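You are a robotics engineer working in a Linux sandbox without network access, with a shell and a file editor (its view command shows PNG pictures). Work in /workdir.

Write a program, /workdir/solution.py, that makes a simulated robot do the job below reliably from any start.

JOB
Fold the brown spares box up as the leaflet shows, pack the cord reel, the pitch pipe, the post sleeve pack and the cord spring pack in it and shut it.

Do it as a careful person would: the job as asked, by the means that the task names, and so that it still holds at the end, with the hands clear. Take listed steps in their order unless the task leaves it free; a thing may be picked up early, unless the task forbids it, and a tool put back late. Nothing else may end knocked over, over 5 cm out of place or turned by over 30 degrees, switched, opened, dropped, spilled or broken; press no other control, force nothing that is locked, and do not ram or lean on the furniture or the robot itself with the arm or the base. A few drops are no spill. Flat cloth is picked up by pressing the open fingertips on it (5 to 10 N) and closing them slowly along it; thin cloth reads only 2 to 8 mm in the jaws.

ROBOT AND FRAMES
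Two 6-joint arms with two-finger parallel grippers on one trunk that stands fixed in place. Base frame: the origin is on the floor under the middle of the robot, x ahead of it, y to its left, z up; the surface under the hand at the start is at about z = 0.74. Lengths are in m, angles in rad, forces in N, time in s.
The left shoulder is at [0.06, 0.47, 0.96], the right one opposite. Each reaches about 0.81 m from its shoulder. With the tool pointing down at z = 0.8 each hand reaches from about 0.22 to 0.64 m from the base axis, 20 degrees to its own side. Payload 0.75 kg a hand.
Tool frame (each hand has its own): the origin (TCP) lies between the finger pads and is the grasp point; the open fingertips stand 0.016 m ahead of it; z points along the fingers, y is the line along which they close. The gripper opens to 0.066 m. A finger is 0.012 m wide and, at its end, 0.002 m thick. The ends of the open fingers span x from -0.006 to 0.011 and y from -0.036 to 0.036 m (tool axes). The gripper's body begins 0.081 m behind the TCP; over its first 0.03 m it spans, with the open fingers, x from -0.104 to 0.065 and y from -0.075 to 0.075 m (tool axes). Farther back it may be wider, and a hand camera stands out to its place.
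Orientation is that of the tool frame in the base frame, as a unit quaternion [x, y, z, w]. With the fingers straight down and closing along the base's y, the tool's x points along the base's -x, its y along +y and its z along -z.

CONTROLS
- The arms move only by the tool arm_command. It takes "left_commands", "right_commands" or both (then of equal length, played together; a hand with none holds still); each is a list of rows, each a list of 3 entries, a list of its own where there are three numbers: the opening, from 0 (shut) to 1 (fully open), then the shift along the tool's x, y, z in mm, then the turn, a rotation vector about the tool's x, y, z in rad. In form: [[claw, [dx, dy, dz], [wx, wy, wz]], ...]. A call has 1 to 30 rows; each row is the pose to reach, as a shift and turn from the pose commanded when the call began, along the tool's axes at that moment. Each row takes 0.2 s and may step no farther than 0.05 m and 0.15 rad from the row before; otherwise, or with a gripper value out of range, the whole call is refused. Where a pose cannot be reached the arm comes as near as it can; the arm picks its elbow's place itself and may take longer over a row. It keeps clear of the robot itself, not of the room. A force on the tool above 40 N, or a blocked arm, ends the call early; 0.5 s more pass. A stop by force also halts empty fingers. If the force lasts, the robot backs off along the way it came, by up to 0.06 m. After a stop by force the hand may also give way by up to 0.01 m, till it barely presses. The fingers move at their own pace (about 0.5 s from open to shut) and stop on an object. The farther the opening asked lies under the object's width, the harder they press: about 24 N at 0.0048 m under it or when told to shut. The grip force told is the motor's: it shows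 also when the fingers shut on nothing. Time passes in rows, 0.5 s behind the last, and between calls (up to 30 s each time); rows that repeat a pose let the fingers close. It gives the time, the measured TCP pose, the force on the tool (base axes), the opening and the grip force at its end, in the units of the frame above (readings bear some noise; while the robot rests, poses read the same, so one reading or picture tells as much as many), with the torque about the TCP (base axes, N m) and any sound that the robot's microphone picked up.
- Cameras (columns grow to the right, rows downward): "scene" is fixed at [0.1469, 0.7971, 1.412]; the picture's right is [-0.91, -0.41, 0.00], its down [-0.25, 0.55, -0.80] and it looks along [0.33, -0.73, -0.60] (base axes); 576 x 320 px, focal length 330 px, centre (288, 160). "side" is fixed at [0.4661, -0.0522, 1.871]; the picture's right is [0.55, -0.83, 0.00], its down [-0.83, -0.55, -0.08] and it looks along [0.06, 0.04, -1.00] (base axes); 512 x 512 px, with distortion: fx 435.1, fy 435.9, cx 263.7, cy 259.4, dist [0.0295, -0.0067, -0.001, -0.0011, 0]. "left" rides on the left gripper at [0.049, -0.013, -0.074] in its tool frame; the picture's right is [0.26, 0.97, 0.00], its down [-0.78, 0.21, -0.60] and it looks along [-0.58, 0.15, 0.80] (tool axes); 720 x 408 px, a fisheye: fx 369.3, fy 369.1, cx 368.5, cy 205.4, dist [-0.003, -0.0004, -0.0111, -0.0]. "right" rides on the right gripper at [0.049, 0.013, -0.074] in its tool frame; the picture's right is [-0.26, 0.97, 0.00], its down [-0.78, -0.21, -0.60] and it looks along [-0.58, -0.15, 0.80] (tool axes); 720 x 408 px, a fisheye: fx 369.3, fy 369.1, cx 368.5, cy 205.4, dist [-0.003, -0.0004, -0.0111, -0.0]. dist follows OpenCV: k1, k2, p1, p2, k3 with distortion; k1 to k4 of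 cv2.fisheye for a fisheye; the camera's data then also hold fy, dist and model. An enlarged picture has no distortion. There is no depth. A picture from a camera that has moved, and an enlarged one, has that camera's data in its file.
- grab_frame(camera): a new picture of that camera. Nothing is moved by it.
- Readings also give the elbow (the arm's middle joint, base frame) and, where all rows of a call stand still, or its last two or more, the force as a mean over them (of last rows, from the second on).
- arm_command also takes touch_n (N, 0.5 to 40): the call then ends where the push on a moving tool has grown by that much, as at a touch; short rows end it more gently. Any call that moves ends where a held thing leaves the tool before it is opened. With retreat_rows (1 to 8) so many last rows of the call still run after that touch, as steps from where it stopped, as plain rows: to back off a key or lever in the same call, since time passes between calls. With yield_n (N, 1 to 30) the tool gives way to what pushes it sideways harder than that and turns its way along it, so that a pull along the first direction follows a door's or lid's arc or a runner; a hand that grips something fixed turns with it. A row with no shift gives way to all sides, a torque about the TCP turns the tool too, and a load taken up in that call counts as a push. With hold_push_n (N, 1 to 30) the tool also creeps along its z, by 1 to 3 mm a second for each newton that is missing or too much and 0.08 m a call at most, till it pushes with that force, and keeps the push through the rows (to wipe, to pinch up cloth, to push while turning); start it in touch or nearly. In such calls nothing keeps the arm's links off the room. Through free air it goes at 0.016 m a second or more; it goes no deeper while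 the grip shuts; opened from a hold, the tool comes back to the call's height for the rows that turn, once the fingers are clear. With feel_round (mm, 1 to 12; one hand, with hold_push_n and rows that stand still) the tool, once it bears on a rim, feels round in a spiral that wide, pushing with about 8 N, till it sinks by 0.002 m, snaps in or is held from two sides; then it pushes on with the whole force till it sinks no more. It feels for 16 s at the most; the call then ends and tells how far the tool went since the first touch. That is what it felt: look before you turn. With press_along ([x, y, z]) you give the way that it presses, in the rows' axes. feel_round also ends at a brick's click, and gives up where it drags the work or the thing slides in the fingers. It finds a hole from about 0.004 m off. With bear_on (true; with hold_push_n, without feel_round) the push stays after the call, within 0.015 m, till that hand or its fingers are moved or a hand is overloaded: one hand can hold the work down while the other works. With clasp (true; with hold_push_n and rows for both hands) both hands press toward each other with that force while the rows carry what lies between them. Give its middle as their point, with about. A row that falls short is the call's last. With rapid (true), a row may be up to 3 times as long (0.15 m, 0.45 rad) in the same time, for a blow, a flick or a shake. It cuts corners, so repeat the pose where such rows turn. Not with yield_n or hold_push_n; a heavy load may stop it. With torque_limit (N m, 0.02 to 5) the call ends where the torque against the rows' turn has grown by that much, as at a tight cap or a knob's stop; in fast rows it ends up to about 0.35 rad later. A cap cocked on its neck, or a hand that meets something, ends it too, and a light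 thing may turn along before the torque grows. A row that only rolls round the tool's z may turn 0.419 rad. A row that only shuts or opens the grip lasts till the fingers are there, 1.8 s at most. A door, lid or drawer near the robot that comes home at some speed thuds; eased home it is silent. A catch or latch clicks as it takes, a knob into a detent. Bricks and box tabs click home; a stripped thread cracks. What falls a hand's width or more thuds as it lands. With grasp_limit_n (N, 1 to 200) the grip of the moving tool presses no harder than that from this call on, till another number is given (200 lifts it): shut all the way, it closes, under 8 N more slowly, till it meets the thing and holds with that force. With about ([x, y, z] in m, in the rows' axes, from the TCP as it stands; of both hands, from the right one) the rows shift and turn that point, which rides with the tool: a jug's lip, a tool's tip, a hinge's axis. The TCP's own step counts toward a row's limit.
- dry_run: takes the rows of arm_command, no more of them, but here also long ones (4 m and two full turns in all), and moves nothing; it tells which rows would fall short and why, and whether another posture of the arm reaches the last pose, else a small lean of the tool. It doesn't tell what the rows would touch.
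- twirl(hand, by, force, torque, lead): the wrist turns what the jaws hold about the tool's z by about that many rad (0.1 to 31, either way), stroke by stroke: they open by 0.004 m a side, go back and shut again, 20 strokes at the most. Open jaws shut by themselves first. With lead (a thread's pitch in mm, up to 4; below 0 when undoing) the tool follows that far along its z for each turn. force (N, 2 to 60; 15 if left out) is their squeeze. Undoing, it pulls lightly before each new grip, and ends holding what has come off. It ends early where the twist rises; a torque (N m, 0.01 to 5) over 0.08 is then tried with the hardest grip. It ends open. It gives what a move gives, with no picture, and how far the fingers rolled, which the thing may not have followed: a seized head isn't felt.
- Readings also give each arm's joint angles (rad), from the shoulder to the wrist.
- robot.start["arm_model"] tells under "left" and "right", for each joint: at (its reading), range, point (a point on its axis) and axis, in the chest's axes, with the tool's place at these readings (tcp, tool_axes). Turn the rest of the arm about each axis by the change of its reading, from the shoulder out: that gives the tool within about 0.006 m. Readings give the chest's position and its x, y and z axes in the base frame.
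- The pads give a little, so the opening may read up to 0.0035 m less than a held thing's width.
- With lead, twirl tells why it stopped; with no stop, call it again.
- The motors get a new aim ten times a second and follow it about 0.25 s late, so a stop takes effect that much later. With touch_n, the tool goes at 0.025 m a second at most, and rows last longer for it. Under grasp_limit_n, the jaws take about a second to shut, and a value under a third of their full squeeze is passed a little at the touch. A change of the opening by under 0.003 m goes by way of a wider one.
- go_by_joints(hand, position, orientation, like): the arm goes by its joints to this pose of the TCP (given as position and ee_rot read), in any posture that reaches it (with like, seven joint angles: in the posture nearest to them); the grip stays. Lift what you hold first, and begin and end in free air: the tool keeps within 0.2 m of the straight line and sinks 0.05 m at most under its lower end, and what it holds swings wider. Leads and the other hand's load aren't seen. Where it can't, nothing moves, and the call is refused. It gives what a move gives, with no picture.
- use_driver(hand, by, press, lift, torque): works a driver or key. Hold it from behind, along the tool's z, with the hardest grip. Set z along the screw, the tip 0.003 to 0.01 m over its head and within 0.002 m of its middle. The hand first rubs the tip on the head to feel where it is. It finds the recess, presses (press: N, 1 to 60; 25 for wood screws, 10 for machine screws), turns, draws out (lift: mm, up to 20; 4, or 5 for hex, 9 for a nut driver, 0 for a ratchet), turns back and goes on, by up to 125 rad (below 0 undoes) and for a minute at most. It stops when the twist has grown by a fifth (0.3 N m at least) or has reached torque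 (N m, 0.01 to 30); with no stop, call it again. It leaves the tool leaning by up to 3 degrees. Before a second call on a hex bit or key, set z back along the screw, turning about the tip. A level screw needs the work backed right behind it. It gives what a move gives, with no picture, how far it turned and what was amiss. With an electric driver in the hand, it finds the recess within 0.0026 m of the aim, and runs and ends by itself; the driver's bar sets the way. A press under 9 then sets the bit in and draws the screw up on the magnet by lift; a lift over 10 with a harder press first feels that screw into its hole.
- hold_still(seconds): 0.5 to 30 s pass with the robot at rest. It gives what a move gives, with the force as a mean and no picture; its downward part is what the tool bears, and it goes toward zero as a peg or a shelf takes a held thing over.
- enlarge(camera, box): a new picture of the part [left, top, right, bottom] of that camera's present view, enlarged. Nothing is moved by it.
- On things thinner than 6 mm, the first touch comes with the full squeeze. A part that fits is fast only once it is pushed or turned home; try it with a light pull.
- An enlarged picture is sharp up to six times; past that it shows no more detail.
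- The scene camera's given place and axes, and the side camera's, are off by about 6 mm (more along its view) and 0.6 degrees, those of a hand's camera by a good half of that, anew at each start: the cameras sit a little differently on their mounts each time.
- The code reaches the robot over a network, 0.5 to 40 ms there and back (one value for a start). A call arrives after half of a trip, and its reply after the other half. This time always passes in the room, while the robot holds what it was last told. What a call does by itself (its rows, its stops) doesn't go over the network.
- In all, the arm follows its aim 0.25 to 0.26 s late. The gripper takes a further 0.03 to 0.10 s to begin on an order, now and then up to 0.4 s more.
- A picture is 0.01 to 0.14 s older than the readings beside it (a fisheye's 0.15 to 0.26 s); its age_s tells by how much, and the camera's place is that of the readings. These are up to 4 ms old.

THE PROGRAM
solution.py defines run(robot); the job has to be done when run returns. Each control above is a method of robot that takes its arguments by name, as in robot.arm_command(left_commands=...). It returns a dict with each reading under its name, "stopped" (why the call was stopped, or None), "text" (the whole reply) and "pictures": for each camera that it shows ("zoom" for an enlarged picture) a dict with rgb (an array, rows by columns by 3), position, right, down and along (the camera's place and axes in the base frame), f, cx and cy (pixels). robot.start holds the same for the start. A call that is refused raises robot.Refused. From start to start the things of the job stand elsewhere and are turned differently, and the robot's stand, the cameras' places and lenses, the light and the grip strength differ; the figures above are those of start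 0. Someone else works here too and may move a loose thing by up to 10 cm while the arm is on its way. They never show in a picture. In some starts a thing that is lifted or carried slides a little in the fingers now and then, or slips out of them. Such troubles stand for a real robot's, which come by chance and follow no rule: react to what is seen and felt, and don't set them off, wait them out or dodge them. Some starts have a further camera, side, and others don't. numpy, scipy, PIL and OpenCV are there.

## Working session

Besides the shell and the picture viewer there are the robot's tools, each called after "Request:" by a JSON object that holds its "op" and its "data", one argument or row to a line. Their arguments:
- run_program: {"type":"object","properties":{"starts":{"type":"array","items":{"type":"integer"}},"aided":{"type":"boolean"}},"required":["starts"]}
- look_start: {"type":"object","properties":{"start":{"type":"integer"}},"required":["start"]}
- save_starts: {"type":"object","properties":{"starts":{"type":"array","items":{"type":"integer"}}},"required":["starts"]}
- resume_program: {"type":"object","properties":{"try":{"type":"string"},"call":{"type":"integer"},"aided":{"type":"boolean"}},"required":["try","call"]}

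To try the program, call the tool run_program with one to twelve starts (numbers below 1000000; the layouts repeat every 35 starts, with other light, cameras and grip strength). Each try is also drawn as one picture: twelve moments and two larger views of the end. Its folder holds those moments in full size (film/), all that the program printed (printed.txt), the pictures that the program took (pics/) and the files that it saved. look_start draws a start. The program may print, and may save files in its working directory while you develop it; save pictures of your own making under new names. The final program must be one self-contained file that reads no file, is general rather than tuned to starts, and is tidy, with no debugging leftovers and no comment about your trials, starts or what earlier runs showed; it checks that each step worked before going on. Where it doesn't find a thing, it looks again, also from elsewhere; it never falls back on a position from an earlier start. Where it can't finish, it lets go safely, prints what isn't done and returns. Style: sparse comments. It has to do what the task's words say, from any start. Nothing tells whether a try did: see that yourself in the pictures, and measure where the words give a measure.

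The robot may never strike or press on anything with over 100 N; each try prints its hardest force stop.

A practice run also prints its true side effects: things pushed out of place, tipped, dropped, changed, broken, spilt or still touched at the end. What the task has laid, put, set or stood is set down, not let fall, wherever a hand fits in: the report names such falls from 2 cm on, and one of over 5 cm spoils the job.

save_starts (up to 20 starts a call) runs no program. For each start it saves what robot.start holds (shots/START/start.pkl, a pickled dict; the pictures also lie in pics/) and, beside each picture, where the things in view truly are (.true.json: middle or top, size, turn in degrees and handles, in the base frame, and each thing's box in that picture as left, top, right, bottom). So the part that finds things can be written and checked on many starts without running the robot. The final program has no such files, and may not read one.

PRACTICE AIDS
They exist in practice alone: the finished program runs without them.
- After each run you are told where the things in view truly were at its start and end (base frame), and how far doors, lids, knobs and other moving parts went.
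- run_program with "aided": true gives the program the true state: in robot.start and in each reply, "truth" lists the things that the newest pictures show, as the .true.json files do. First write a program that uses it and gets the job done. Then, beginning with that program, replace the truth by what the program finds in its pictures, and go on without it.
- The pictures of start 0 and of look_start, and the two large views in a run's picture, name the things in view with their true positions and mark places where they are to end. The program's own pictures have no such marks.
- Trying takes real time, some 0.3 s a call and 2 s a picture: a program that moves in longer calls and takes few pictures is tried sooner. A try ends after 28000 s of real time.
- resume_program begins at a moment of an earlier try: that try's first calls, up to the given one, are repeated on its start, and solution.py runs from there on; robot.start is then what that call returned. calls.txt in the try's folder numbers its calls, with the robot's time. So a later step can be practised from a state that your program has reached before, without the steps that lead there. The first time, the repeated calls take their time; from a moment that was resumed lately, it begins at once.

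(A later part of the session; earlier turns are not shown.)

```bash
cd /workdir && cat src/f_pack.py src/g_job.py
```

```text
# ---------------------------------------------------------------- packing

OVER_THINGS, OVER_WALLS = 0.034, 0.064


def gripping(p, R):
    """Where the fingertips are when they hold a thing whose foot is at p."""
    return p + R[:, 2] * [1, 1, 0] * 0.007 + Z * (0.005 + 0.02 * abs(R[2, 1]))


def looking(p, R):
    return gripping(p, R) + R @ [0.018, 0, -0.085]


def carries(arm, R, route, turn):
    """Whether the arm follows the route without a jump, turning the thing on the first leg."""
    poses = [(route[0] + (route[1] - route[0]) * s, rot_z(turn * s) @ R) for s in np.linspace(0, 1, 9)]
    joints = [arm.easy(gripping(p, R), R) for p, R in poses + [(p, poses[-1][1]) for p in route[2:]]]
    return all(q is not None for q in joints) and np.abs(np.diff(joints, axis=0)).max() < 1


class Packer(Folder):
    """Picks the things up and sets them down. A grasp is the hand's orientation, which turns with the thing."""

    def __init__(self, robot):
        super().__init__(robot)
        self.items = [Item(*row) for row in ITEMS]

    def others(self, item):
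        return [i for i in self.items if i is not item and i.p is not None]

    def grasps(self, arm, item, most=45):
        """The grasps that the arm reaches, each with its cost; the most upright and roomy first."""
        tops = [i.corners(*i.p[:2], i.yaw)[1] for i in self.others(item)]
        card = self.box.points(*EDGES[:2])[::3]
        near = np.vstack([[Z * 9], card[card[:, 2] > TABLE + 0.01], *tops, *((c + np.roll(c, 1, 0)) / 2 for c in tops)])
        headings = range(0, 360, 20) if item.round else np.degrees(item.yaw) + A([0, 180])
        found = []
        for heading, lean, tilt in product(headings, range(-min(most, 30), most + 1, 5), (0, 6, -6, 12, -12)[:5 if most else 1]):
            R = leaning(heading, lean) @ rot(X * rad(tilt))
            q = arm.easy(gripping(item.p, R), R)
            if q is not None and all(arm.easy(p, R) is not None for p in (gripping(item.p + Z * 0.04, R), looking(item.p, R))):
                tips = [item.p + Z * 0.015 + R[:, 1] * s * (item.size[1] / 2 + 0.012) for s in (1, -1)]
                room = cdist(np.vstack([tips, arm.body(q)]), near).min()
                found.append((abs(lean) + 3 * abs(tilt) + 2 * abs(q[5]) + 1500 * max(0, 0.022 - room), R))
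        return sorted(found, key=lambda grasp: grasp[0])

    def carry(self, item, plan):
        """plan() gives the arm, the grasp, the route of the thing's foot, and its turn about the vertical."""
        rig, was = self.rig, item.p
        arm, R = plan()[:2]
        rig.rise(arm, height=0.12)
        if not item.find(rig.look_from({arm: Goal(looking(item.p, R), R, 1)})):
            item.p = None
            raise Failed(f'the {item.name} is not where it was')
        if np.linalg.norm(item.p - was) > 0.015:
            raise Failed(f'the {item.name} has moved')

        arm, R, route, turn = plan()
        at, opening = gripping(item.p, R), min(1, (item.size[1] + 0.017) / FULL_OPEN)
        rig.swing({arm: Goal(at - R[:, 2] * 0.06, R, opening)})
        rig.go(arm, at - R[:, 2] * 0.03)
        rig.settle(arm)
        if not item.lies_there(rig.look(arm)):
            raise Failed(f'the {item.name} has moved')
        rig.go(arm, at, speed=0.06)
        rig.go(arm, grip=0, wait=4)
        item.p, down = None, rot_z(turn) @ R
        self.check_grip(arm, item)
        rig.move({arm: [Goal(at + Z * 0.01), Goal(gripping(route[0], R))]}, speed=0.06, carrying=True)
        rig.move({arm: [Goal(gripping(p, down), down) for p in route[1:-1]]}, speed=0.12, carrying=True)
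        rig.settle(arm, within=0.002)
        self.check_grip(arm, item)
        rig.go(arm, gripping(route[-1], down), force=-Z, speed=0.06, carrying=True, wait=1)
        rig.make_up(arm, -Z, 3)
        self.check_grip(arm, item)
        rig.go(arm, grip=(item.size[1] + 0.009) / FULL_OPEN, force=0 * Z, wait=3)
        item.p, item.yaw = A([*route[-1][:2], TABLE]), item.yaw + turn
        rig.go(arm, arm.aim[0] - down[:, 2] * 0.03, speed=0.08)
        rig.rise(arm, height=0.12)

    def check_grip(self, arm, item):
        self.note_item(f'width {arm.width * 1000:.1f}', item)
        if not -0.006 < arm.width - item.size[1] < 0.003:
            raise Failed(f'the {item.name} is not between the jaws')

    def by_nearness(self, item):
        return sorted(self.rig.arms, key=lambda a: np.linalg.norm(a.shoulder - item.p))

    def upright(self, item, within):
        arm = self.by_nearness(item)[0]
        return np.linalg.norm((item.p - arm.shoulder)[:2]) < within and bool(self.grasps(arm, item, 0))

    def set_aside(self, item, room):
        """Sets it down on the nearest cell of room where a hand can take it from above."""
        def plan():
            arm = self.by_nearness(item)[0]
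            reach = np.linalg.norm((GRID - arm.shoulder)[..., :2], axis=2)
            apart = [np.linalg.norm(GRID - i.p, axis=2) > 0.095 for i in self.others(item)]
            spots = GRID[np.all([room, reach > 0.23, reach < 0.53, GRID[..., 1] * arm.side > 0, *apart], 0)]
            spots = spots[np.argsort(np.linalg.norm(spots - item.p, axis=1))]
            for (_, R), to in product(self.grasps(arm, item)[:3], spots[::20]):
                turn = wrap(rad(bearing(to - arm.shoulder) - bearing(item.p - arm.shoulder)))
                route = [item.p + Z * OVER_THINGS, to + Z * OVER_THINGS, to]
                if carries(arm, R, route, turn):
                    return arm, R, route, turn
            raise Failed(f'no place is found to set the {item.name} aside')
        if self.grasps(self.by_nearness(item)[0], item):
            self.carry(item, plan)
        else:
            self.draw_near(item)

    def draw_near(self, item):
        """Draws a thing that no grasp reaches towards the middle of the arm's range, under a fingertip."""
        rig, arm = self.rig, self.by_nearness(item)[0]
        top = item.p + Z * item.size[2]
        to = top + unit((arm.home - top) * [1, 1, 0]) * 0.06
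        R, item.p = reaching(arm, [top, to]), None
        rig.travel({arm: Goal(standing(top + Z * 0.015, R), R, 0)}, height=0.12)
        rig.move({arm: [Goal(standing(top, R), force=-Z * 4), Goal(standing(to, R))]}, speed=0.05)
        rig.rise(arm)

    def put_in(self, item):
        """Brings it in over a side, well in front of the wings, with the hand's large camera turned from the lid."""
        box = self.box

        def plan():
            taken = [i.p for i in self.others(item) if i.packed]
            slots = product((37, -37) if item.round else (46, -46), (31, -28))
            free = [slot for slot in slots if all(np.linalg.norm(box.at(*slot) - p) > 0.045 for p in taken)]
            across, side = box.along(1, 0) if item.round else box.along(0, 1), np.sign(box.local(item.p)[0])
            for arm in self.by_nearness(item):
                ways = [(cost, R, wrap(rad(bearing(across * s) - bearing(R[:, 1]))))
                        for cost, R in self.grasps(arm, item, 0) for s in (1, -1)]
                ways.sort(key=lambda way: way[0] + 4 * abs(way[2]))
                for (x, y), (_, R, turn) in product(sorted(free, key=lambda slot: -slot[0] * side), ways):
                    route = [item.p + Z * OVER_THINGS, box.at(side * 155, -25) + Z * OVER_THINGS]
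                    route += [box.at(*spot) + Z * OVER_WALLS for spot in ((side * 155, -25), (x, -25), (x, y))] + [box.at(x, y, 3)]
                    if rot_z(turn) @ R[:, 0] @ box.along(0, 1) > -0.5 and carries(arm, R, route, turn):
                        return arm, R, route, turn
            raise Failed(f'no hand takes the {item.name} to the box')
        self.carry(item, plan)


# ---------------------------------------------------------------- the job

# x, y towards the front wall and turn of the box for each part of the work
FOLDING, BENDING, PACKING = (0.411, 0.028, 1.5), (0.373, -0.014, -7), (0.39, 0, 90)
LIFTING = {1: (0.4, 0.02, 1), -1: (0.419, 0.04, 2.5)}
STANDING = {1: (0.411, 0.05, 3), -1: (0.421, 0.035, 1.5)}
NEARBY = A(sorted(product((0, -1, 1), (0, -1, 1), (0, -1, 1, -2, 2)), key=np.linalg.norm))
PLACING_ERRORS = NEARBY[:7] * [0.005, 0.008, 2]
# x, y, z, heading, lean and roll of the left hand; the right one mirrors it
SURVEY = [(0.30, 0.44, 1.04, 0, -5, 15), (0.27, 0.20, 1.04, 10, 0, 15), (0.36, 0.30, 1.04, 70, -5, 15)]
SIGHTS = [(0.415, 0.17, 1.03, -90, -5, 15), (0.33, 0.16, 0.95, 0, 0, 0), (0.30, 0.17, 0.88, -40, 25, 20),
          (0.45, 0.20, 0.86, -100, 30, -25), (0.40, 0.17, 0.93, -30, 10, 100), (0.36, 0.15, 0.84, -30, 0, -20)]


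def both(rig, x, y, z, heading, lean, roll, middle=0.0):
    return {a: Goal(A([x, middle + y * a.side, z]), leaning(heading * a.side, lean, roll * a.side), 1) for a in rig.arms}


def eye_at(arm, p, heading, lean):
    """The goal that brings a hand's camera to p."""
    R = leaning(heading, lean, 15 * arm.side)
    return Goal(arm.within_reach(p - R @ [0.046, -0.013 * arm.side, -0.09], R), R, 1)


class Job(Packer):
    todo = 'finding the blank'

    def free_height(self):
        return max(0.12, self.box.outlines()[:, 2].max() - TABLE + 0.05) if self.box else 0.12

    def survey(self, higher=0.0):
        """Views of the whole table."""
        rig, views = self.rig, []
        rig.rise(*rig.arms, height=self.free_height())
        for k, (x, y, z, *turn) in enumerate(SURVEY):
            views += rig.look_from(both(rig, x + higher / 2, y, z + higher, *turn))
            if k < 2:
                views.append(rig.overview(GRID[::20, ::20].reshape(-1, 3)))
        return views

    def calibrate(self, views, reaches):
        """Looks at the flat blank from many postures to learn the errors of joints and cameras."""
        rig = self.rig
        for sight in SIGHTS:
            views += rig.look_from(both(rig, *sight, np.clip(0.6 * self.box.at(0, 70)[1], -0.04, 0.04)))
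            if sight[2] == 0.88:
                views.append(rig.overview(self.box.outlines() * 1.2 - self.box.at(0, 70) * 0.2))
        self.box, errors, misses = calibrate(views, roughly(views, self.box), rig.errors, reaches)
        good = len(misses) > 500 and np.median(misses) < 0.8
        if good:
            rig.errors = errors
            for arm in rig.arms:
                arm.correct(errors[arm.name])
                arm.sight = past_fingers([v for v in views if v.arm is arm])
        self.note_cal(views, misses)
        return good

    def find_blank(self):
        for higher in 0, 0.03, -0.04:
            views = self.survey(higher)
            self.box = find_box(views, Box([0, 0, 0]))
            if misfit(views, self.box) < 0.3 and self.calibrate(views, (40, 30, 20, 12, 6, 4)):
                return views
        raise Failed('the blank is not found')

    def find(self, item, views=None):
        for higher in 0, 0.03, -0.04:
            if item.find(views or self.survey(higher)):
                return
            views = None
        raise Failed(f'the {item.name} is not found')

    def sights(self, higher):
        """Where the hands look at the box from."""
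        box, up = self.box, Z * higher
        if abs(box.along(0, 1)[0]) > 0.7:
            return {a: eye_at(a, A([0.33, 0.21 * a.side, 1.13]) + up, -75 * a.side, 0) for a in self.rig.arms}
        ahead, back = bearing(box.along(0, 1)), bearing(box.along(0, -1))
        if self.free_height() > 0.16:
            return {self.front: eye_at(self.front, box.at(0, -175, 390) + up, ahead, 10),
                    self.back: eye_at(self.back, box.at(-150, 110, 420) + up, bearing(box.along(1, 0)), -10)}
        box = box.moved_to(*FOLDING) if abs(box.local(box.moved_to(*FOLDING).at(0, 0))[:2]).max() > 70 else box
        return {self.front: eye_at(self.front, box.at(0, -190, 380) + up, ahead, -5),
                self.back: eye_at(self.back, box.at(0, 210, 380) + up, back, -5)}

    def measure(self, loose=()):
        """Finds the box's place and the angles of the loose creases."""
        rig, views, expected = self.rig, [], self.box
        rig.rise(*rig.arms)
        for again in range(3):
            if again:
                views += self.survey(0.02 * (again - 1))
                self.box = max(self.box, Box(find_box(views, self.box).state, self.box.mirror), key=partial(overlap, views))
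            else:
                views += rig.look_from(self.sights(0))
                views.append(rig.overview(self.box.outlines() * 1.3 - self.box.at(0, 50) * 0.3))
            self.box, misses = exactly(views, roughly(views, self.box, loose), loose)
            for name in loose:
                if name.endswith('_ear') or name.endswith('_side') and self.box[name] > 45:
                    self.box = self.box.bent(**{name: plainest(views, self.box, name, expected[name])})
            self.note_fit(views, loose, misses)
            if misfit(views, self.box) < 0.04 and np.sum(misses < 1.5) > 60:
                return views
        raise Failed('the box is not seen as it should be')

    def attempt(self, what, action, loose=(), place=None):
        """Does a step and looks at the result. Gives the reason if it broke off."""
        reason = None
        if place:
            self.bring(place, action)
        self.todo = what
        try:
            action()
        except Failed as failure:
            reason = failure
            self.note_failed(failure)
            self.rig.let_go(self.free_height())
        self.measure(loose)
        return reason

    def repeat(self, what, action, done, loose=(), place=None, tries=3, mend=None):
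        """Attempts a step again while the result falls short; mend comes between the attempts."""
        reason = None
        for k in range(tries):
            if done():
                return
            if k and mend:
                mend()
            reason = self.attempt(what, action, loose, place)
        if not done():
            raise Failed(reason or 'it did not stay as it was put')

    def bring(self, place, step=None):
        """Moves the box to the place, unless the step that comes next is in reach already."""
        shift, spread = (self.slide, [0.012, 0.02, 8]) if self.box['front_wall'] > 60 else (self.drag, [0.004, 0.012, 2])

        def there():
            if step:
                return self.reaches(step, self.box)
            return np.all(np.abs(self.box.pose - self.box.moved_to(*place).pose) < [0.015, 0.02, 0.08])

        def move():
            best, most = self.box.moved_to(*place), 0
            for offset in NEARBY * spread if step else ():
                to, *off = (self.box.moved_to(*(place + offset + error)) for error in PLACING_ERRORS)
                if self.reaches(step, to) and self.reaches(partial(shift, to), self.box):
                    margin = 1 + sum(self.reaches(step, box) for box in off)
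                    if margin > most:
                        best, most = to, margin
                    if margin > len(off):
                        break
            shift(best)
        self.repeat('moving the box into reach', move, there, tries=6)

    def working_room(self):
        """The cells that the blank and the low parts of the hands will pass over."""
        to, mask = self.box.moved_to(*FOLDING), np.zeros(GRID.shape[:2], np.uint8)
        way = [self.box.changed((to.state - self.box.state) * share) for share in np.linspace(0, 1, 12)]
        for box in way + [to.moved_to(*place) for place in (*LIFTING.values(), *STANDING.values(), BENDING)]:
            mask |= painted(cells(box.outlines()), mask.shape)
        for place, *spans in (FOLDING, (35, 80), (-360, 0)), (FOLDING, (-170, 160), (-150, 150)), (BENDING, (5, 60), (0, 395)):
            cv2.fillConvexPoly(mask, cv2.convexHull(cells([to.moved_to(*place).at(*corner) for corner in product(*spans)])), 1)
        return cv2.distanceTransform(1 - mask, cv2.DIST_L2, 5) * CELL

    def handle(self, item, what, action, done):
        self.todo, reason = what, None
        for _ in range(6):
            if item.p is None:
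                self.find(item)
            if done():
                return
            was = item.p
            try:
                action()
            except Failed as failure:
                reason = failure
                self.note_failed(failure)
                self.rig.let_go(0.12)
                item.p = None if item.p is was else item.p
        raise Failed(reason or 'it did not stay where it was put')

    def clear_table(self, views):
        """Sets aside the things that lie in the way, or too far off to be taken from above."""
        for item in self.items:
            self.todo = f'finding the {item.name}'
            self.find(item, views)
        clearance = self.working_room()
        ground = from_above(views, lambda v: v.table, 0.01).astype(np.uint8)
        for item in self.items:
            cv2.circle(ground, cells(item.p).tolist(), 14, 1, -1)
        ground |= clearance == 0
        ground = cv2.morphologyEx(ground, cv2.MORPH_CLOSE, np.ones((3, 3)))
        self.room = (cv2.distanceTransform(ground, cv2.DIST_L2, 5) * CELL > 0.055) & (GRID[..., 0] > 0.28)

        def clear(item):
            return clearance[tuple(cells(item.p)[::-1])] > item.size[0] / 2 + 0.012 and self.upright(item, 0.55)

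        for item in sorted(self.items, key=lambda i: i.p[0]):
            self.handle(item, f'setting the {item.name} aside', partial(self.set_aside, item, self.room & (clearance > 0.06)),
                        partial(clear, item))

    def fold_tray(self):
        for side, name in SIDES.items():
            self.repeat(f'lifting the {name} side', partial(self.start_side, side), lambda: self.box[name + '_side'] > 4,
                        [name + '_side'], LIFTING[side], 5)
        for side, name in SIDES.items():
            self.repeat(f'folding the {name} side up', partial(self.fold_side, side), lambda: self.box[name + '_side'] > 79,
                        [name + '_side', ear_name(side, 1), ear_name(side, -1)], STANDING[side])
        self.fold_ears(-1)
        self.repeat('rolling the front wall over', self.roll_front, lambda: self.box['front_wall'] > 80, ['front_wall'], FOLDING)
        self.repeat('pressing the tabs home', self.press_tabs, lambda: self.pressed, tries=4)
        self.fold_ears(1)

    def fold_ears(self, end):
        for side in SIDES:
            ear = ear_name(side, end)
            self.repeat(f'folding the {ear.replace("_", " ")} in', partial(self.fold_ear, side, end), lambda: self.box[ear] > 76,
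                        [ear], FOLDING)

    def stand_lid(self):
        def standing_up():
            return self.box['back_wall'] > 25 and self.box.on('lid', 0, 300)[2] > TABLE + 0.152
        self.repeat('raising the back wall and the lid', self.raise_lid, standing_up, LID_PARTS[:3], BENDING, 4)

    def fold_lid(self):
        self.stand_lid()
        for side, name in SIDES.items():
            self.repeat(f'folding the {name} wing in', partial(self.bend_wing, side), lambda: self.box[name + '_wing'] > 80,
                        (*LID_PARTS[:3], name + '_wing'), BENDING)
        self.repeat('folding the flap in', self.bend_flap, lambda: self.box['flap'] > 45, LID_PARTS[:3], BENDING)

    def inside(self, item):
        x, y, _ = self.box.local(item.p)
        return abs(x) < 80 and abs(y) < 70

    def pack_one(self, item):
        if not self.upright(item, 0.565):
            away = np.abs(GRID[..., 1] - self.box.pose[1]) > 0.2
            return self.set_aside(item, self.room & away)
        self.put_in(item)
        if not item.find(self.measure()):
            item.p = None

    def pack(self):
        self.bring(PACKING)
        for item in self.items:
            self.handle(item, f'packing the {item.name}', partial(self.pack_one, item), partial(self.inside, item))
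            item.packed = True

    def shut(self):
        def close():
            self.push_lid(0)
            self.tuck_flap()
        self.stand_lid()
        self.repeat('shutting the lid', close, lambda: self.box['back_wall'] + self.box['lid'] > 174, LID_PARTS[:2], BENDING,
                    mend=self.stand_lid)

    def begin(self):
        self.clear_table(self.find_blank())
        self.bring(FOLDING)
        self.todo = 'measuring the blank'
        if not self.calibrate([], (15, 8, 5, 4)):
            raise Failed('its outline is not seen well enough')

    def work(self):
        for part in self.begin, self.fold_tray, self.fold_lid, self.pack, self.shut:
            part()


def run(robot):
    job = Job(robot)
    try:
        job.work()
        print('Done: the box is folded, packed and shut.')
    except (Failed, robot.Refused) as failure:
        print(f'Not done: {job.todo} and all that follows it ({failure}).')
        job.rig.let_go(job.free_height())
```

```bash
cd /workdir && cat src/d_view.py; cat dev/devlib.py dev/probe.py dev/reach.py sum.sh top.sh logs.sh fk.sh
```

```text
# ---------------------------------------------------------------- seeing

COARSE = 3


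class View:
    """A picture with its camera. Colours are counted from that of the green table."""

    def __init__(self, picture, name, arm, errors):
        self.name, self.arm, self.data = name, arm, picture
        u, _, vt = np.linalg.svd(np.column_stack([picture['right'], picture['down'], picture['along']]))
        self.mount = A(picture['position'], float), u @ vt
        if arm is not None:
            self.motors, self.load = arm.motors.copy(), arm.load(arm.motors)
            p, R = arm.chain(self.motors)[:2]
            self.mount = R.T @ (self.mount[0] - p), R.T @ self.mount[1]
        self.place(errors)

        image = picture['rgb'].astype(np.float32)
        soft = cv2.GaussianBlur(image, (0, 0), 1.0) + 3
        warm, yellow, bright = np.log(soft[..., 0] / soft[..., 1]), np.log(soft[..., 1] / soft[..., 2]), soft.max(2)
        green = (warm < -0.14) & (yellow > 0.06) & (bright > 55)
        usual = [np.median(c[green]) for c in (warm, yellow, bright)] if green.mean() > 0.01 else [-0.25, 0.21, 130]
        self.warm, self.yellow, self.bright = warm - usual[0], yellow - usual[1], bright / usual[2]
        self.table = (self.warm < 0.13) & (np.abs(self.yellow) < 0.17) & (self.bright > 0.42) & (self.bright < 1.5)
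        self.card = (self.warm > 0.27) & (self.warm < 0.75) & (self.yellow > 0.02) & (self.yellow < 0.45) & (self.bright > 0.5)
        self.pale = (self.bright > 1.15) & (self.yellow < 0) & (self.warm < 0.33)
        self.plain, self.shade = self.table | (self.warm > 0.27), np.log(self.bright)
        self.tan = cv2.GaussianBlur(2 * image[..., 0] - image[..., 1] * np.exp(usual[0] + 0.2), (0, 0), 0.6) / usual[2]
        votes = self.card - np.maximum(self.table, 0.8 * self.pale).astype(np.float32)
        self.votes = cv2.resize(votes, None, fx=1 / COARSE, fy=1 / COARSE, interpolation=cv2.INTER_AREA)

    def pose_with(self, errors):
        if self.arm is None:
            return self.mount[0] + errors[:3], rot(errors[3:]) @ self.mount[1]
        p, R = self.arm.chain(self.motors + self.arm.offset(self.motors, errors, self.load))[:2]
        return p + R @ (self.mount[0] + errors[10:13]), R @ rot(errors[13:16]) @ self.mount[1]

    def place(self, errors):
        self.p, self.R = self.pose_with(errors)

    def project(self, points, pose=None):
        p, R = pose or (self.p, self.R)
        v, d = (points - p) @ R, self.data
        r = np.hypot(v[..., 0], v[..., 1]) + 1e-12
        t = np.minimum(np.arctan2(r, v[..., 2]), 1.35)
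        scale = (t * np.polyval([*d['dist'][::-1], 1], t * t) if d.get('model') == 'fisheye' else np.tan(t)) / r
        return np.stack([d['f'] * v[..., 0] * scale + d['cx'], d.get('fy', d['f']) * v[..., 1] * scale + d['cy']], -1)

    def covered(self, box):
        """The coarse votes under the box's silhouette, from 1 for card to -1 for table."""
        mask = painted((self.project(box.outlines()) - (COARSE - 1) / 2) / COARSE, self.votes.shape)
        return self.votes[mask > 0]

    def pixel(self, p):
        return np.linalg.norm(p - self.p) / self.data['f']


def sample(image, uv, order=0):
    return map_coordinates(image, [uv[..., 1], uv[..., 0]], order=order)


def climb(score, x, steps, halvings):
    best = score(x)
    for _ in range(halvings):
        better = True
        while better:
            better = False
            for step in (*steps, *-steps):
                while (new := score(x + step)) > best:
                    best, x, better = new, x + step, True
        steps = steps / 2
    return x, best


def gauss_newton(residuals, x, spread, scale):
    """Robust fit; spread is the standard deviation of a zero-mean prior on x."""
    for _ in range(2):
        r = residuals(x)
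        J = np.column_stack([(residuals(x + d) - r) / 1e-5 for d in np.eye(len(x)) * 1e-5])
        w = 1 / (1 + (r / scale) ** 2) / scale ** 2
        x = x - np.linalg.solve(J.T @ (J * w[:, None]) + np.diag(1 / spread ** 2), J.T @ (w * r) + x / spread ** 2)
    return x


class Edges:
    """Where a view shows the step from card to table, sought across the expected silhouette."""

    def __init__(self, view, box, reach):
        panels, places, along = EDGES
        points = box.points(panels, places)
        sight = view.p - points
        facing = np.sum(box.frames[0][panels, :, 2] * sight, 1) / np.linalg.norm(sight, axis=1) / MM
        places = places + np.sign(facing)[:, None] * Z * 1.5
        uv, ahead, outside = (view.project(box.points(panels, places + d)) for d in (0, along, np.cross(along, Z)))
        n = (ahead - uv)[:, ::-1] * [1, -1] / (np.linalg.norm(ahead - uv, axis=1)[:, None] + 1e-9)
        n *= np.sign(np.sum(n * (outside - uv), 1))[:, None]
        mask = painted(view.project(box.outlines()), view.card.shape)
        free = np.flatnonzero((np.abs(facing) > 0.12) & (sample(mask, uv + 4 * n) + sample(mask, uv + 8 * n) == 0))

        s = np.arange(-reach - 8, reach + 8.1, 0.5)
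        line = uv[free, None] + n[free, None] * s[None, :, None]
        card, table, tan = sample(view.card, line), sample(view.table, line), sample(view.tan, line, 1)
        k = np.arange(16, len(s) - 16)
        drop = tan[:, k - 2] - tan[:, k + 2]
        likely = drop * (card[:, k - 6] & table[:, k + 14])
        best = likely.argmax(1)
        i = np.flatnonzero((likely.max(1) > 0.12) & (best > 0) & (best < len(k) - 1))
        a, b, c = (drop[i, best[i] + d] for d in (-1, 0, 1))
        shift = s[k][best[i]] + np.clip(0.25 * (a - c) / (a - 2 * b + c - 1e-9), -0.5, 0.5)
        i = free[i]
        self.view, self.panels, self.places, self.n = view, panels[i], places[i], n[i]
        self.uv = uv[i] + n[i] * shift[:, None]

    def misses(self, box, pose=None, shift=0):
        return np.sum((self.view.project(box.points(self.panels, self.places), pose) + shift - self.uv) * self.n, 1)


ARM_SPREAD = A([0.015] * 3 + [0.03] * 3 + [0.002, 0.003, 0.005, 0.005] + [0.003] * 3 + [0.007] * 3)
SPREADS = {'left': ARM_SPREAD, 'right': ARM_SPREAD, 'scene': A([0.008] * 3 + [0.01] * 3)}


def calibrate(views, box, errors, reaches):
    """Fits the flat blank's place and the errors of joints and cameras to its outline in all views."""
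    spread = np.concatenate([[0.05, 0.05, 0.2], *SPREADS.values()])
    ends = np.cumsum([3, *map(len, SPREADS.values())])
    part = {name: slice(a, b) for name, a, b in zip(SPREADS, ends, ends[1:])}
    x = np.concatenate([np.zeros(3), *(errors[name] for name in SPREADS)])

    def residuals(x):
        moved = box.placed(box.pose + x[:3])
        return np.concatenate([e.misses(moved, e.view.pose_with(x[part[e.view.name]])) for e in edges])

    for reach in reaches:
        edges = [Edges(v, box.placed(box.pose + x[:3]), reach) for v in views]
        x = gauss_newton(residuals, x, spread, max(1.0, reach / 5))
        for v in views:
            v.place(x[part[v.name]])
    return box.placed(box.pose + x[:3]), {name: x[part[name]] for name in SPREADS}, np.abs(residuals(x))


def past_fingers(views):
    """The pixels of a hand's camera that its open fingers leave free, from views of different places."""
    hidden = np.mean([~v.table & (v.bright < 0.6) for v in views], 0) > 0.8
    return cv2.dilate(hidden.astype(np.uint8), np.ones((9, 9))) == 0


def overlap(views, box):
    return sum(v.covered(box).sum() * ((v.p[2] - TABLE) / v.data['f']) ** 2 for v in views)


def misfit(views, box, doubt=20):
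    """The share of the silhouette that shows the table rather than card; doubt counts against one that is hardly seen."""
    votes = np.concatenate([v.covered(box) for v in views])
    return (np.sum(votes < -0.9) + doubt) / (np.sum(np.abs(votes) > 0.9) + 100)


def roughly(views, box, loose=()):
    """Moves the box and its loose creases till it covers the most card and the least table."""
    def score(b):
        if not all(-70 * ('ear' in name or name == 'flap') - 3 <= b[name] <= 125 for name in loose):
            return -np.inf
        return overlap(views, b) - 2e-6 * np.abs(b.state - expected)[3:].sum()

    expected, one = box.state, np.eye(len(box.state))
    steps = [one[0] * 0.012, one[1] * 0.012, one[2] * 0.05]
    box = box.changed(climb(lambda by: score(box.changed(by)), 0 * one[0], A(steps), 2)[0])
    for name in loose:
        k = 3 + INDEX[name]
        box = max([box] + [box.bent(**{name: a}) for a in range(-60, 121, 10)], key=score)
        steps += [one[k] * 8] + [(one[k] - one[3 + INDEX[child]]) * 8 for child in loose if PANELS[child][0] == name]
    return box.changed(climb(lambda by: score(box.changed(by)), 0 * one[0], A(steps), 3)[0])


def exactly(views, box, loose=()):
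    """Fits the box to the edges; each view may sit a pixel off."""
    creases = [6.0 if name in loose else 1.0 if abs(box[name]) > 2 else 1e-3 for name in PANELS]
    spread, n = np.r_[0.01, 0.01, 0.05, creases, [0.6] * 2 * len(views)], len(box.state)
    x = np.zeros(len(spread))

    def residuals(x):
        moved = box.changed(x[:n])
        return np.concatenate([e.misses(moved, shift=shift) for e, shift in zip(edges, x[n:].reshape(-1, 2))])

    for reach in 10, 6, 4:
        edges = [Edges(v, box.changed(x[:n]), reach) for v in views]
        x = gauss_newton(residuals, x, spread, max(1.0, reach / 4))
    return box.changed(x[:n] * [1, 1, 1, *(name in loose for name in PANELS)]), np.abs(residuals(x))


def contrast(views, box, name):
    """How plainly the views show a standing panel's free edges, also in front of other card."""
    panels, places, along = EDGES
    own = (panels == INDEX[name]) & ((places[:, :2] - PANELS[name][1]) @ PANELS[name][2] > 5)
    piece = np.r_[0, np.cumsum(np.abs(np.diff(along[own], axis=0)).sum(1) > 0.6)]
    points, ahead = (box.points(INDEX[name], places[own] + d) for d in (0, along[own]))
    total = 0
    for v in views:
        uv, pixel = v.project(points), v.pixel(points[0])
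        n = (v.project(ahead) - uv)[:, ::-1] * [1, -1]
        length, r = np.linalg.norm(n, axis=1) + 1e-9, 1.5 + 0.0015 / pixel
        n /= length[:, None]
        clear = np.all([sample(v.plain, uv + n * s) for s in (r + 2, -r - 2)], 0)
        weight = (points[:, 2] > TABLE + 0.008) * clear * length * pixel / MM
        for image in v.shade, v.warm:
            step = np.clip(sample(image, uv + n * r, 1) - sample(image, uv - n * r, 1), -0.4, 0.4)
            total += np.abs(np.bincount(piece, weight * step)).sum()
    return total


def plainest(views, box, name, expected):
    """The angle at which a panel's edges are best seen."""
    angles = np.arange(-70.0 if name.endswith('_ear') else 20.0, 126, 2)
    scores = A([contrast(views, box.bent(**{name: a}), name) for a in angles])
    return angles[np.argmax(scores / (1 + 0.4 * np.tanh(((angles - expected) / 30) ** 2)))]


CELL = 0.004
GRID = np.stack(np.meshgrid(np.arange(0.1, 0.9, CELL), np.arange(-0.76, 0.76, CELL), [TABLE], indexing='ij'), -1)[:, :, 0]


def from_above(views, shows, height=0.0):
    """Which cells of the table any view shows as asked."""
    return np.any([sample(shows(v), v.project(GRID + Z * height)) for v in views], 0)


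def cells(points):
    return np.round((A(points) - GRID[0, 0])[..., 1::-1] / CELL).astype(np.int32)


def ring(inner, outer):
    r = np.hypot(*np.mgrid[-14:15, -14:15]) * CELL
    kernel = (r >= inner) & (r < outer)
    return lambda mask: cv2.filter2D(mask.astype(np.float32), -1, kernel / kernel.sum(), borderType=cv2.BORDER_CONSTANT)


def find_box(views, box):
    """Looks for a box of this shape all over the table."""
    card = from_above(views, lambda v: v.card) & ~from_above(views, lambda v: v.table | v.pale)
    card = cv2.blur((card & (GRID[..., 0] < 0.7)).astype(np.float32), (51, 51))
    middle = GRID[card >= 0.9 * card.max()].mean(0)
    tries = [Box(np.r_[0, 0, yaw, box.state[3:]]) for yaw in rad(np.arange(5, 360, 20))]
    tries = [b.placed([*(middle - b.outlines().mean(0))[:2], b.pose[2]]) for b in tries]
    score = partial(overlap, views)
    tries = [roughly(views, b) for mirror in (1, -1) for b in sorted((b for b in tries if b.mirror == mirror), key=score)[-2:]]
    return max(tries, key=score)


class Item:
    def __init__(self, name, size, colour):
        self.name, self.size, self.colour = name, A(size) * MM, colour
        self.round = size[0] == size[1]
        self.p, self.yaw, self.packed = None, 0.0, False

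    def corners(self, x, y, yaw):
        turns = np.arange(20) * np.pi / 10
        outline = np.c_[np.cos(turns), np.sin(turns)] if self.round else A([[1, 1], [-1, 1], [-1, -1], [1, -1]])
        return A([[(*corner, z) for corner in outline / 2] for z in (0.1, 1)]) * self.size @ rot_z(yaw).T + [x, y, TABLE]

    def lies_there(self, view):
        top = self.corners(*self.p[:2], self.yaw)[1]
        return sample(view.table, view.project(0.75 * top + 0.25 * top.mean(0))).mean() < 0.3

    def votes(self, view):
        """For each pixel, 1 where it may show the thing, -1 where it shows something else, else 0."""
        other = np.any([view.table, view.card] + [COLOURS[c](view) for c in COLOURS if c not in (self.colour, 'black')], 0)
        if view.arm is None and self.colour == 'black':
            return -1.0 * other
        votes = np.where(COLOURS[self.colour](view), 1.0, np.where(other, -1.0, view.pale * 0.5))
        return votes * view.arm.sight if view.arm else votes

    def find(self, views):
        """Looks for its colour with something else all round, then fits its shape."""
        radius, score, votes = self.size[0] / 2, 0, [self.votes(v) for v in views]
        for v, vote in zip(views, votes):
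            vote = sample(vote, v.project(GRID + Z * self.size[2]))
            inside = ring(0, 0.85 * self.size[1] / 2 + 0.002 * (not self.round))
            share, around = inside(vote), ring(radius + 0.008, radius + 0.02)(vote < 0)
            own = np.minimum(1, inside(vote == 1) / (0.6 if self.round else 0.2))
            score += np.where(share > 0, share * own * around ** 2, share / 4)
        self.score = score.max()
        if score.max() < 0.2:
            return False
        p = GRID[np.unravel_index(score.argmax(), score.shape)]
        patches = []
        for v, vote in zip(views, votes):
            u, w = v.project(p + Z * self.size[2]).astype(int)
            half = int(0.07 / v.pixel(p))
            if 0 < u < vote.shape[1] and 0 < w < vote.shape[0]:
                part = np.s_[max(w - half, 0):w + half, max(u - half, 0):u + half]
                patches.append((v, vote[part], [part[1].start, part[0].start]))

        def covered(x):
            total, corners = 0, self.corners(*x)
            for v, votes, origin in patches:
                uv = np.round((v.project(corners) - origin) * 16).astype(np.int32)
                for outline in cv2.convexHull(uv.reshape(-1, 2)), uv[1]:
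                    total += np.sum(votes * cv2.fillConvexPoly(np.zeros(votes.shape, np.uint8), outline, 1, shift=4))
< truncated lines 299-350 >
...vot'][2]-0.7415)<0.002]
    if ks:
        k=ks[0]; d=(A(T[k]['pivot'])-t['centre'])*(-1 if k=='front wall' else 1); y2=np.arctan2(d[1],d[0])-np.pi/2
        if abs(wrap(y2-yaw))<rad(0.8): yaw+=np.clip(wrap(y2-yaw),-rad(0.5),rad(0.5))
    return A([*t['centre'][:2],yaw])
def aided(rig): return 'brown spares box' in getattr(rig.robot,'truth',{})
def pose_err(rig,box):
    e=box.pose-true_pose(rig); e[2]=wrap(e[2]); return e*[1000,1000,57.3]
def plain(v): return(v.name,{k:x for k,x in v.data.items()},None if v.arm is None else v.motors)
def unplain(p,errors):
    arm=None
    if p[2] is not None: arm=Arm(p[0]); arm.motors=p[2]
    return View(p[1],p[0],arm,errors[p[0]])
def dump(self,kind,views,**extra):
    rig=self.rig
    if aided(rig): extra.update(true=true_pose(rig),angles=true_angles(rig,self.box.mirror),old=true_angles(rig,self.box.mirror,False),items={n:rig.robot.truth.get(n) for n,_,_ in ITEMS})
    V=[(n,{**d,'rgb':cv2.imencode('.webp',d['rgb'],[cv2.IMWRITE_WEBP_QUALITY,101])[1]},m) for n,d,m in map(plain,views)]
    pickle.dump(dict(views=V,errors=rig.errors,state=self.box.state,mirror=self.box.mirror,todo=self.todo,sight={a.name:a.sight is True or cv2.imencode('.png',a.sight*np.uint8(255))[1] for a in rig.arms},**extra),open(f'{kind}_{rig.robot.n:04d}.pk','wb'))
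def load(path):
    d=pickle.load(open(path,'rb')); d['views']=[unplain((n,{**p,'rgb':cv2.imdecode(p['rgb'],1)},m),d['errors']) for n,p,m in d['views']]
    for v in d['views']:
        if v.arm and v.name in d.get('sight',{}): v.arm.sight=d['sight'][v.name] is True or cv2.imdecode(d['sight'][v.name],0)>0
    d['box']=Box(d['state'],d['mirror']); return d
def _note(self,tag,arm,cam='scene',pic=False,shape=None):
    if not OPT['notes'] or isinstance(self.rig,Rehearsal): return
    rig=self.rig; box=self.box; p=box.local(arm.pose[0]); e=p-box.local(arm.aim[0]); more=''
    if pic and OPT['pics']: rig.overview(arm.pose[0]+A(list(product(*[(-.09,.09)]*3))))
    elif cam and OPT['pics'] and aided(rig): rig.call('grab_frame',camera='scene')
    if OPT['pics'] and aided(rig) and(cam or pic): more=' '.join(f'{short(k)}={v:.0f}' for k,v in true_angles(rig,box.mirror).items() if abs(v-box[k])>2.5)+' d'+r1(-pose_err(rig,box))
    print(f'    [{rig.robot.n}] {tag}: p',r1(p,0),'err',r1(e),'F',r1(box.local(box.at(0,0)+arm.felt*MM),0),'w %.1f N %.0f'%(arm.width*1000,arm.squeeze),more)
def _note_near(self,views):
    b,res=exactly(views,self.box); d=self.box.local(b.at(0,0))
    print(f'    [{self.rig.robot.n}] near: misfit {misfit(views,self.box,0):.3f} shift',r1([*d[:2],np.degrees(b.pose[2]-self.box.pose[2])]),len(res))
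    dump(self,'near',views)
def _note_cal(self,views,misses):
    rig=self.rig; print(f'  [{rig.robot.n}] cal n={len(misses)} med={np.median(misses):.2f}',r1(self.box.pose,3),'err '+r1(pose_err(rig,self.box)) if aided(rig) else '')
    for n,e in rig.errors.items(): print('     ',n,r1(e*1000,0))
    dump(self,'cal',views)
def _note_fit(self,views,loose,misses):
    rig=self.rig; b=self.box; T=true_angles(rig,b.mirror) if aided(rig) else {}
    names=[n for n in PANELS if n in loose or abs(T.get(n,b[n])-b[n])>5]
    print(f'  [{rig.robot.n}] t={rig.robot.clock:.0f} fit',r1([b.pose[0]*1000,b.pose[1]*1000,np.degrees(b.pose[2])]),'err '+r1(pose_err(rig,b)) if aided(rig) else '',' '.join(f'{short(n)}={b[n]:.0f}'+(f'({T[n]:.0f})' if n in T else '') for n in names),f'n={np.sum(misses<1.5)}/{len(misses)} mis={misfit(views,b):.3f}')
    dump(self,'fit',views,loose=loose,before=self.__dict__.get('before'))
    if OPT['trust'] and T:
        bad={n:a for n,a in T.items() if abs(a-b[n])>7 and n not in('wall_top','inner_wall')}
        if bad: print('     TRUTH used for',list(bad)); self.box=b.bent(**bad)
        if np.abs(pose_err(rig,b)*[1,1,3]).max()>9: print('     TRUTH used for pose'); e=pose_err(rig,b)/[1000,1000,57.3]; self.box=self.box.placed(b.pose-e)
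def _note_failed(self,f): print(f'  [{self.rig.robot.n}] FAILED:',f)
def _note_item(self,tag,item,yaw=None):
    T=getattr(self.rig.robot,'truth',{}).get(item.name); s=''
    if yaw is not None:
        s=r1(item.p[:2],3)
        if T: s+=' err '+r1([*(item.p-T['centre'])[:2]*1000,np.degrees(wrap(2*(item.yaw-rad(T['yaw'])))/2)*(not item.round)])+f" tilt {T['tilt']}"
    if yaw is not None or OPT['notes']: print(f'    [{self.rig.robot.n}] {tag}',s)
def _sees(self,box,arms):
    views=[self.look(a) for a in arms]; _note_near(self.job,views); return misfit(views,box,0)<0.06
Rig.sees=_sees
Folder.note=_note; Job.note_cal=_note_cal; Job.note_fit=_note_fit; Job.note_failed=_note_failed; Packer.note_item=_note_item
_settle,_find=Rig.settle,Item.find
def settle(self,*arms,**k):
    before=[(a.way.copy(),a.aim_q-a.q,np.linalg.norm(a.pose[0]-a.aim[0])) for a in arms]; _settle(self,*arms,**k)
    with open('settle.txt','a') as f:
        for a,(w,m,e) in zip(arms,before): print(self.robot.n,a.side,*np.round(np.r_[a.aim_q,w,m*1000,e*1000,np.linalg.norm(a.pose[0]-a.aim[0])*1000],2),file=f)
def find(self,views):
    ok=_find(self,views); job=OPT.get('job')
    if job:
        if len(views)==1: dump(job,'item',views,item=self.name)
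        if ok: job.note_item(f'{self.name} found ({self.score:.2f})',self,0)
        else: print('    ',self.name,'not found in',len(views),round(self.score,2))
    return ok
Rig.settle,Item.find=settle,find
class Halt(Exception): pass
def checkpoint(job,what):
    rig=job.rig; r=rig.robot
    w=watched(rig)
    if w: print('        ',w)
    print(f'[{r.n}] t={r.clock:.0f} real={time.time()-T0:.0f} {what}')
    if isinstance(r,Spy) and not isinstance(r.r,Fake):
        sc=rig.scene; rig.robot=None; rig.scene=plain(sc)
        pickle.dump((job,r.n,r.truth),open(f'state_{r.n:04d}.pkl','wb')); rig.robot=r; rig.scene=sc
    if OPT['stop'] and OPT['stop'] in what: raise Halt()
_repeat,_handle,_measure=Job.attempt,Job.handle,Job.measure
def repeat(self,what,action,*a,**k):
    def act():
        if not isinstance(self.rig,Rehearsal): checkpoint(self,what)
        action()
    return _repeat(self,what,act,*a,**k)
def handle(self,item,what,action,done):
    def act(): checkpoint(self,what); action()
    return _handle(self,item,what,act,done)
def measure(self,*a,**k):
    self.before=self.box.state; return _measure(self,*a,**k)
Job.attempt,Job.handle,Job.measure=repeat,handle,measure
T0=time.time()
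def resumed(robot):
    best=[]
    for f in sorted(glob.glob('/workdir/runs/*/state_*.pkl'),reverse=True):
        job,n,truth=pickle.load(open(f,'rb'))
        if sum(np.abs(a.chain(a.motors)[0]-robot.start[a.name+'_position']).sum() for a in job.rig.arms)<0.002 and abs(job.__dict__.get('clock',robot.start['clock'])-robot.start['clock'])<12:
            print('resumed',f); job.rig.robot=Spy(robot,n); job.rig.robot.truth={**truth,**job.rig.robot.truth}; job.rig.scene=unplain(job.rig.scene,job.rig.errors); return job
    raise RuntimeError('no state')
_cp=checkpoint
def checkpoint(job,what): job.clock=job.rig.robot.clock; _cp(job,what)
def dev_run(robot,**opt):
    OPT.update(opt); out=sys.stdout; sys.stdout=open('log.txt','w',buffering=1); end='done'
    job=resumed(robot) if robot.start['clock']>3 else Job(Spy(robot))
    OPT['job']=job.rig.job=job; parts=['begin','fold_tray','fold_lid','pack','shut']
    try:
        if OPT.get('first'): OPT['first'](job)
        for p in parts[parts.index(job.__dict__.get('part','begin')):]: job.part=p; getattr(job,p)()
        checkpoint(job,'END')
    except Halt: end='halted'
    except (Failed,robot.Refused) as f: end=f'not done: {job.todo} ({f})'; traceback.print_exc(limit=-2,file=sys.stdout); job.rig.let_go(job.free_height())
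    except Exception: end='crash'; traceback.print_exc(file=sys.stdout)
    print(end,f't={job.rig.robot.clock:.0f} real={time.time()-T0:.0f}'); print(end,file=out)

def _grid(x,y,z,step=14):
    ax=[np.linspace(a,b,max(2,int(np.ceil((b-a)/step))+1)) for a,b in(x,y,z)]
    P=np.stack(np.meshgrid(*ax,indexing='ij'),-1); m=np.ones(P.shape[:3],bool); m[1:-1,1:-1,1:-1]=False
    return P[m]*MM
DBODY=np.vstack([_grid((-25,22),(-75,75),(-130,-97)),_grid((-107,-55),(-22,22),(-145,-105)),_grid((-55,-25),(-15,15),(-150,-120)),_grid((27,62),(-30,30),(-125,-88)),_grid((-28,25),(-30,30),(-235,-130),20)])
def hand_cloud(arm,q,grip):
    p,R=arm.tip(q); o=grip*33; F=[]
    for d in(0,12,25,40,55,75,97):
        w=6+min(d,60)*0.3; t=2+min(d,75)*0.38
        for s in(-1,1):
            for x in(-w,0,w): F+=[(x,s*(o+d*0.08),-d),(x,s*(o+t),-d)]
    P=np.vstack([A(F)*MM,DBODY])@R.T+p
    pts=arm.chain(q)[2]; e,w=pts[2],pts[3]; ax=unit(w-e); u=unit(cross(ax,Z)); v=cross(ax,u)
    return np.vstack([P,A([e+(w-e)*s+0.035*(u*np.cos(a)+v*np.sin(a)) for s in np.linspace(0,1.08,12) for a in np.arange(6)*np.pi/3])])
def _cloud():
    K,P=[],[]
    for k,(_,_,_,o) in enumerate(PANELS.values()):
        o=A(o,np.float32)
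        for x in np.arange(o[:,0].min(),o[:,0].max()+6,6):
            for y in np.arange(o[:,1].min(),o[:,1].max()+6,6):
                if cv2.pointPolygonTest(o,(float(x),float(y)),True)>-1.5: K.append(k); P.append((x,y,1.5))
    return A(K),A(P)
CLOUD=_cloud()
def watched(rig):
    w=rig.__dict__.get('watch',{}); rig.watch={}
    return ' '.join(f'{k}={v*1000:.0f}' for k,v in w.items())
_play,_swing=Rig.play,Rig.swing
def _watched(self,rows,**k):
    w=self.__dict__.setdefault('watch',{}); job=self.__dict__.get('job')
    T=cKDTree(job.box.points(*CLOUD)) if self.__dict__.get('swinging') and job and job.box else None
    for i in range(len(next(iter(rows.values())))):
        C={a:hand_cloud(a,rows[a][i][4],rows[a][i][2]) if a in rows else hand_cloud(a,a.aim_q,a.grip) for a in self.arms}
        P=np.vstack(list(C.values()))
        for key,val in(('handsS' if self.__dict__.get('swinging') else 'hands',cKDTree(C[self.left]).query(C[self.right],distance_upper_bound=0.2)[0].min()),('plat',np.hypot(np.maximum(P[:,0]-0.18,0),np.maximum(P[:,2]-0.833,0)).min()),
                       ('-foot',-(P[:,0]-(P[:,2]-TABLE)*0.45)[np.abs(P[:,1])<0.4].max(initial=0)),('low',min(c[84:,2].min() for c in C.values())-TABLE),('elbow',min(rows[a][i][4][2] for a in rows)/10),('q4',min(rows[a][i][4][4] for a in rows)/10),
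                       ('box',min(T.query(C[a],distance_upper_bound=0.2)[0].min() for a in rows) if T else 9)):
            w[key]=min(w.get(key,0.999),val)
    return _play(self,rows,**k)
def _swung(self,*a,**k):
    self.swinging=True
    try: return _swing(self,*a,**k)
    finally: self.swinging=False
class Fake:
    Refused=RuntimeError
    def __init__(s,start):
        s.arms={n:Arm(n) for n in('left','right')}; s.cmd={}; s.g={}; s.n=0; s.t=0
        for n,a in s.arms.items(): s.cmd[n]=(A(start[n+'_position']),Rotation.from_quat(start[n+'_ee_rot']).as_matrix()); s.g[n]=1
        s.start={**s.reply(),'pictures':start['pictures']}
    def reply(s):
        r={'stopped':None,'text':'','clock':s.t}
        for n,a in s.arms.items():
            p,R=s.cmd[n]; q=a.solve(p+R@TIP,R)
            if q is None: q=s.__dict__[n]
            s.__dict__[n]=q; j=np.insert(q*a.signs,2,0)
            r.update({n+'_position':p,n+'_ee_rot':Rotation.from_matrix(R).as_quat(),n+'_joint angles':j,n+'_grip_width':max(0.003,s.g[n]*0.066) if abs(s.g[n]*66-39)>0.1 else 0.044,n+'_contact_force':[0,0,0]})
        return r
    def arm_command(s,**k):
        for n in s.arms:
            if n+'_commands' in k:
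                rows=k[n+'_commands']; g,d,w=rows[-1]; p,R=s.cmd[n]; s.cmd[n]=(p+R@A(d)*MM,R@rot(w)); s.g[n]=g
        s.t+=0.5+0.2*len(rows)
        return s.reply()
    def go_by_joints(s,**k): return s.reply()
def draw(v,box,e=None):
    im=v.data['rgb'][:,:,::-1].copy()
    for c in np.split(v.project(box.outlines()),np.flatnonzero(np.diff(CORNERS[0]))+1): cv2.polylines(im,[(c*16).astype(np.int32)],True,(255,255,0),1,cv2.LINE_AA,4)
    if e is not None:
        for p in e.uv: cv2.circle(im,(int(p[0]*16),int(p[1]*16)),24,(0,0,255),-1,cv2.LINE_AA,4)
    return im
def classes(v):
    cl=v.data['rgb'][:,:,::-1]//3; cl[v.pale]=255; cl[v.card]=(0,140,255); cl[v.table]=(0,120,0); return cl
from devlib import *
def stepwise(job,arm,names=('back wall','lid','lid flap'),region=None):
    rig=job.rig; move=rig.move
    def look(tag):
        b=job.box
        rig.overview(A([b.at(x,y,z) for x in(-150,150) for y in(-20,360) for z in(0,260)]))
        T=rig.robot.truth; F=rig.robot.fresh
        print('   ',rig.robot.n,tag,r1(b.local(arm.pose[0]),0),'F',r1(b.local(b.at(0,0)+arm.felt*MM),0),' '.join(f"{k}={T[k]['now']}@{r1(b.local(A(T[k]['pivot'])),0)}" for k in names if k in F))
    def mv(paths,**k):
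        if arm not in paths: return move(paths,**k)
        n=max(map(len,paths.values())); wait=k.pop('wait',0)
        for i in range(n):
            move({a:p[i:i+1] or [Goal()] for a,p in paths.items()},**k); look(i)
        if wait: move({a:[Goal()] for a in paths},wait=wait,**k); look('w')
    rig.move=mv
import sys; sys.path.insert(0,'/workdir/dev')
import devlib; from devlib import *
OPT['notes']=False
def mkjob(mirror,place,**ang):
    d=pickle.load(open('/workdir/shots/1/start.pkl','rb')); job=Job(Spy(Fake(d))); job.rig.job=job
    b=Box([0.4,0,0 if mirror>0 else np.pi]).moved_to(*place).bent(**ang); job.box=b
    job.rig.swing(job.sights(0)); return job
TRAY=dict(front_wall=90,wall_top=90,inner_wall=90,far_side=90,near_side=90,far_front_ear=90,near_front_ear=90,far_back_ear=92,near_back_ear=92)
def why(job,step):
    rig=job.rig; job.rig=Rehearsal(rig); box=job.box
    try: step(); return 'ok'
    except Failed as f: return str(f)+' @'+[l.line for l in traceback.extract_tb(f.__traceback__)][1][:0]+str([l.lineno for l in traceback.extract_tb(f.__traceback__)][1:])
    finally: job.rig=rig; job.box=box
def chart(mirror,step,xs,ys,turns,**ang):
    job=mkjob(mirror,FOLDING,**ang); b=job.box
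    for t in turns:
        print('turn',t,' '.join(f'{y*1000:4.0f}' for y in ys))
        for x in xs: print(f'  {x:.3f}',' '.join('   #' if job.reaches(partial(step,job),b.moved_to(x,y,t)) else '   .' for y in ys))
# sum.sh dirs...: failures and ends of runs
for d in "$@"; do echo "== $d"; grep -h "FAILED\|^not done\|^done\|crash\|^halted\|Error" $d/log.txt | grep -v "^devlib" | sed 's/ (the readings.*//; s/; the commanded.*//; s/^ *//' | cut -c1-150; done
# top.sh dirs...: the steps, fits and failures of runs
for d in "$@"; do echo "== $d"; grep -v "^    \[.*: p \|^      *\(left\|right\|scene\) \[\|width \|near: \|^  File\|^    [a-z]\|^Traceback\|\^^" $d/log.txt | sed 's/\.0\b//g; s/^ *//; s/ real=[0-9]*//; s/ tilt 0//; s/; the commanded.*//; s/stopped in row/row/; s/the held thing //' | cut -c1-${W:-140}; done
# logs.sh n [width]: logs of the last n runs
for d in $(ls -d /workdir/runs/* | tail -$1); do echo "== $d"; cut -c1-${2:-170} $d/log.txt | sed 's/\.0\b//g; s/^ *//' ; done
cat src/*.py > /tmp/all.py; python3 dev/fakerun.py "$@" 2>&1 | awk '/^\[|^start/{printf "\n%s",$0;next}{printf " |%s",$0}' | sed 's/  */ /g; s/real=[0-9]* //; s/ elbow=[0-9]*//; s/ low=[0-9]*//'; echo
```

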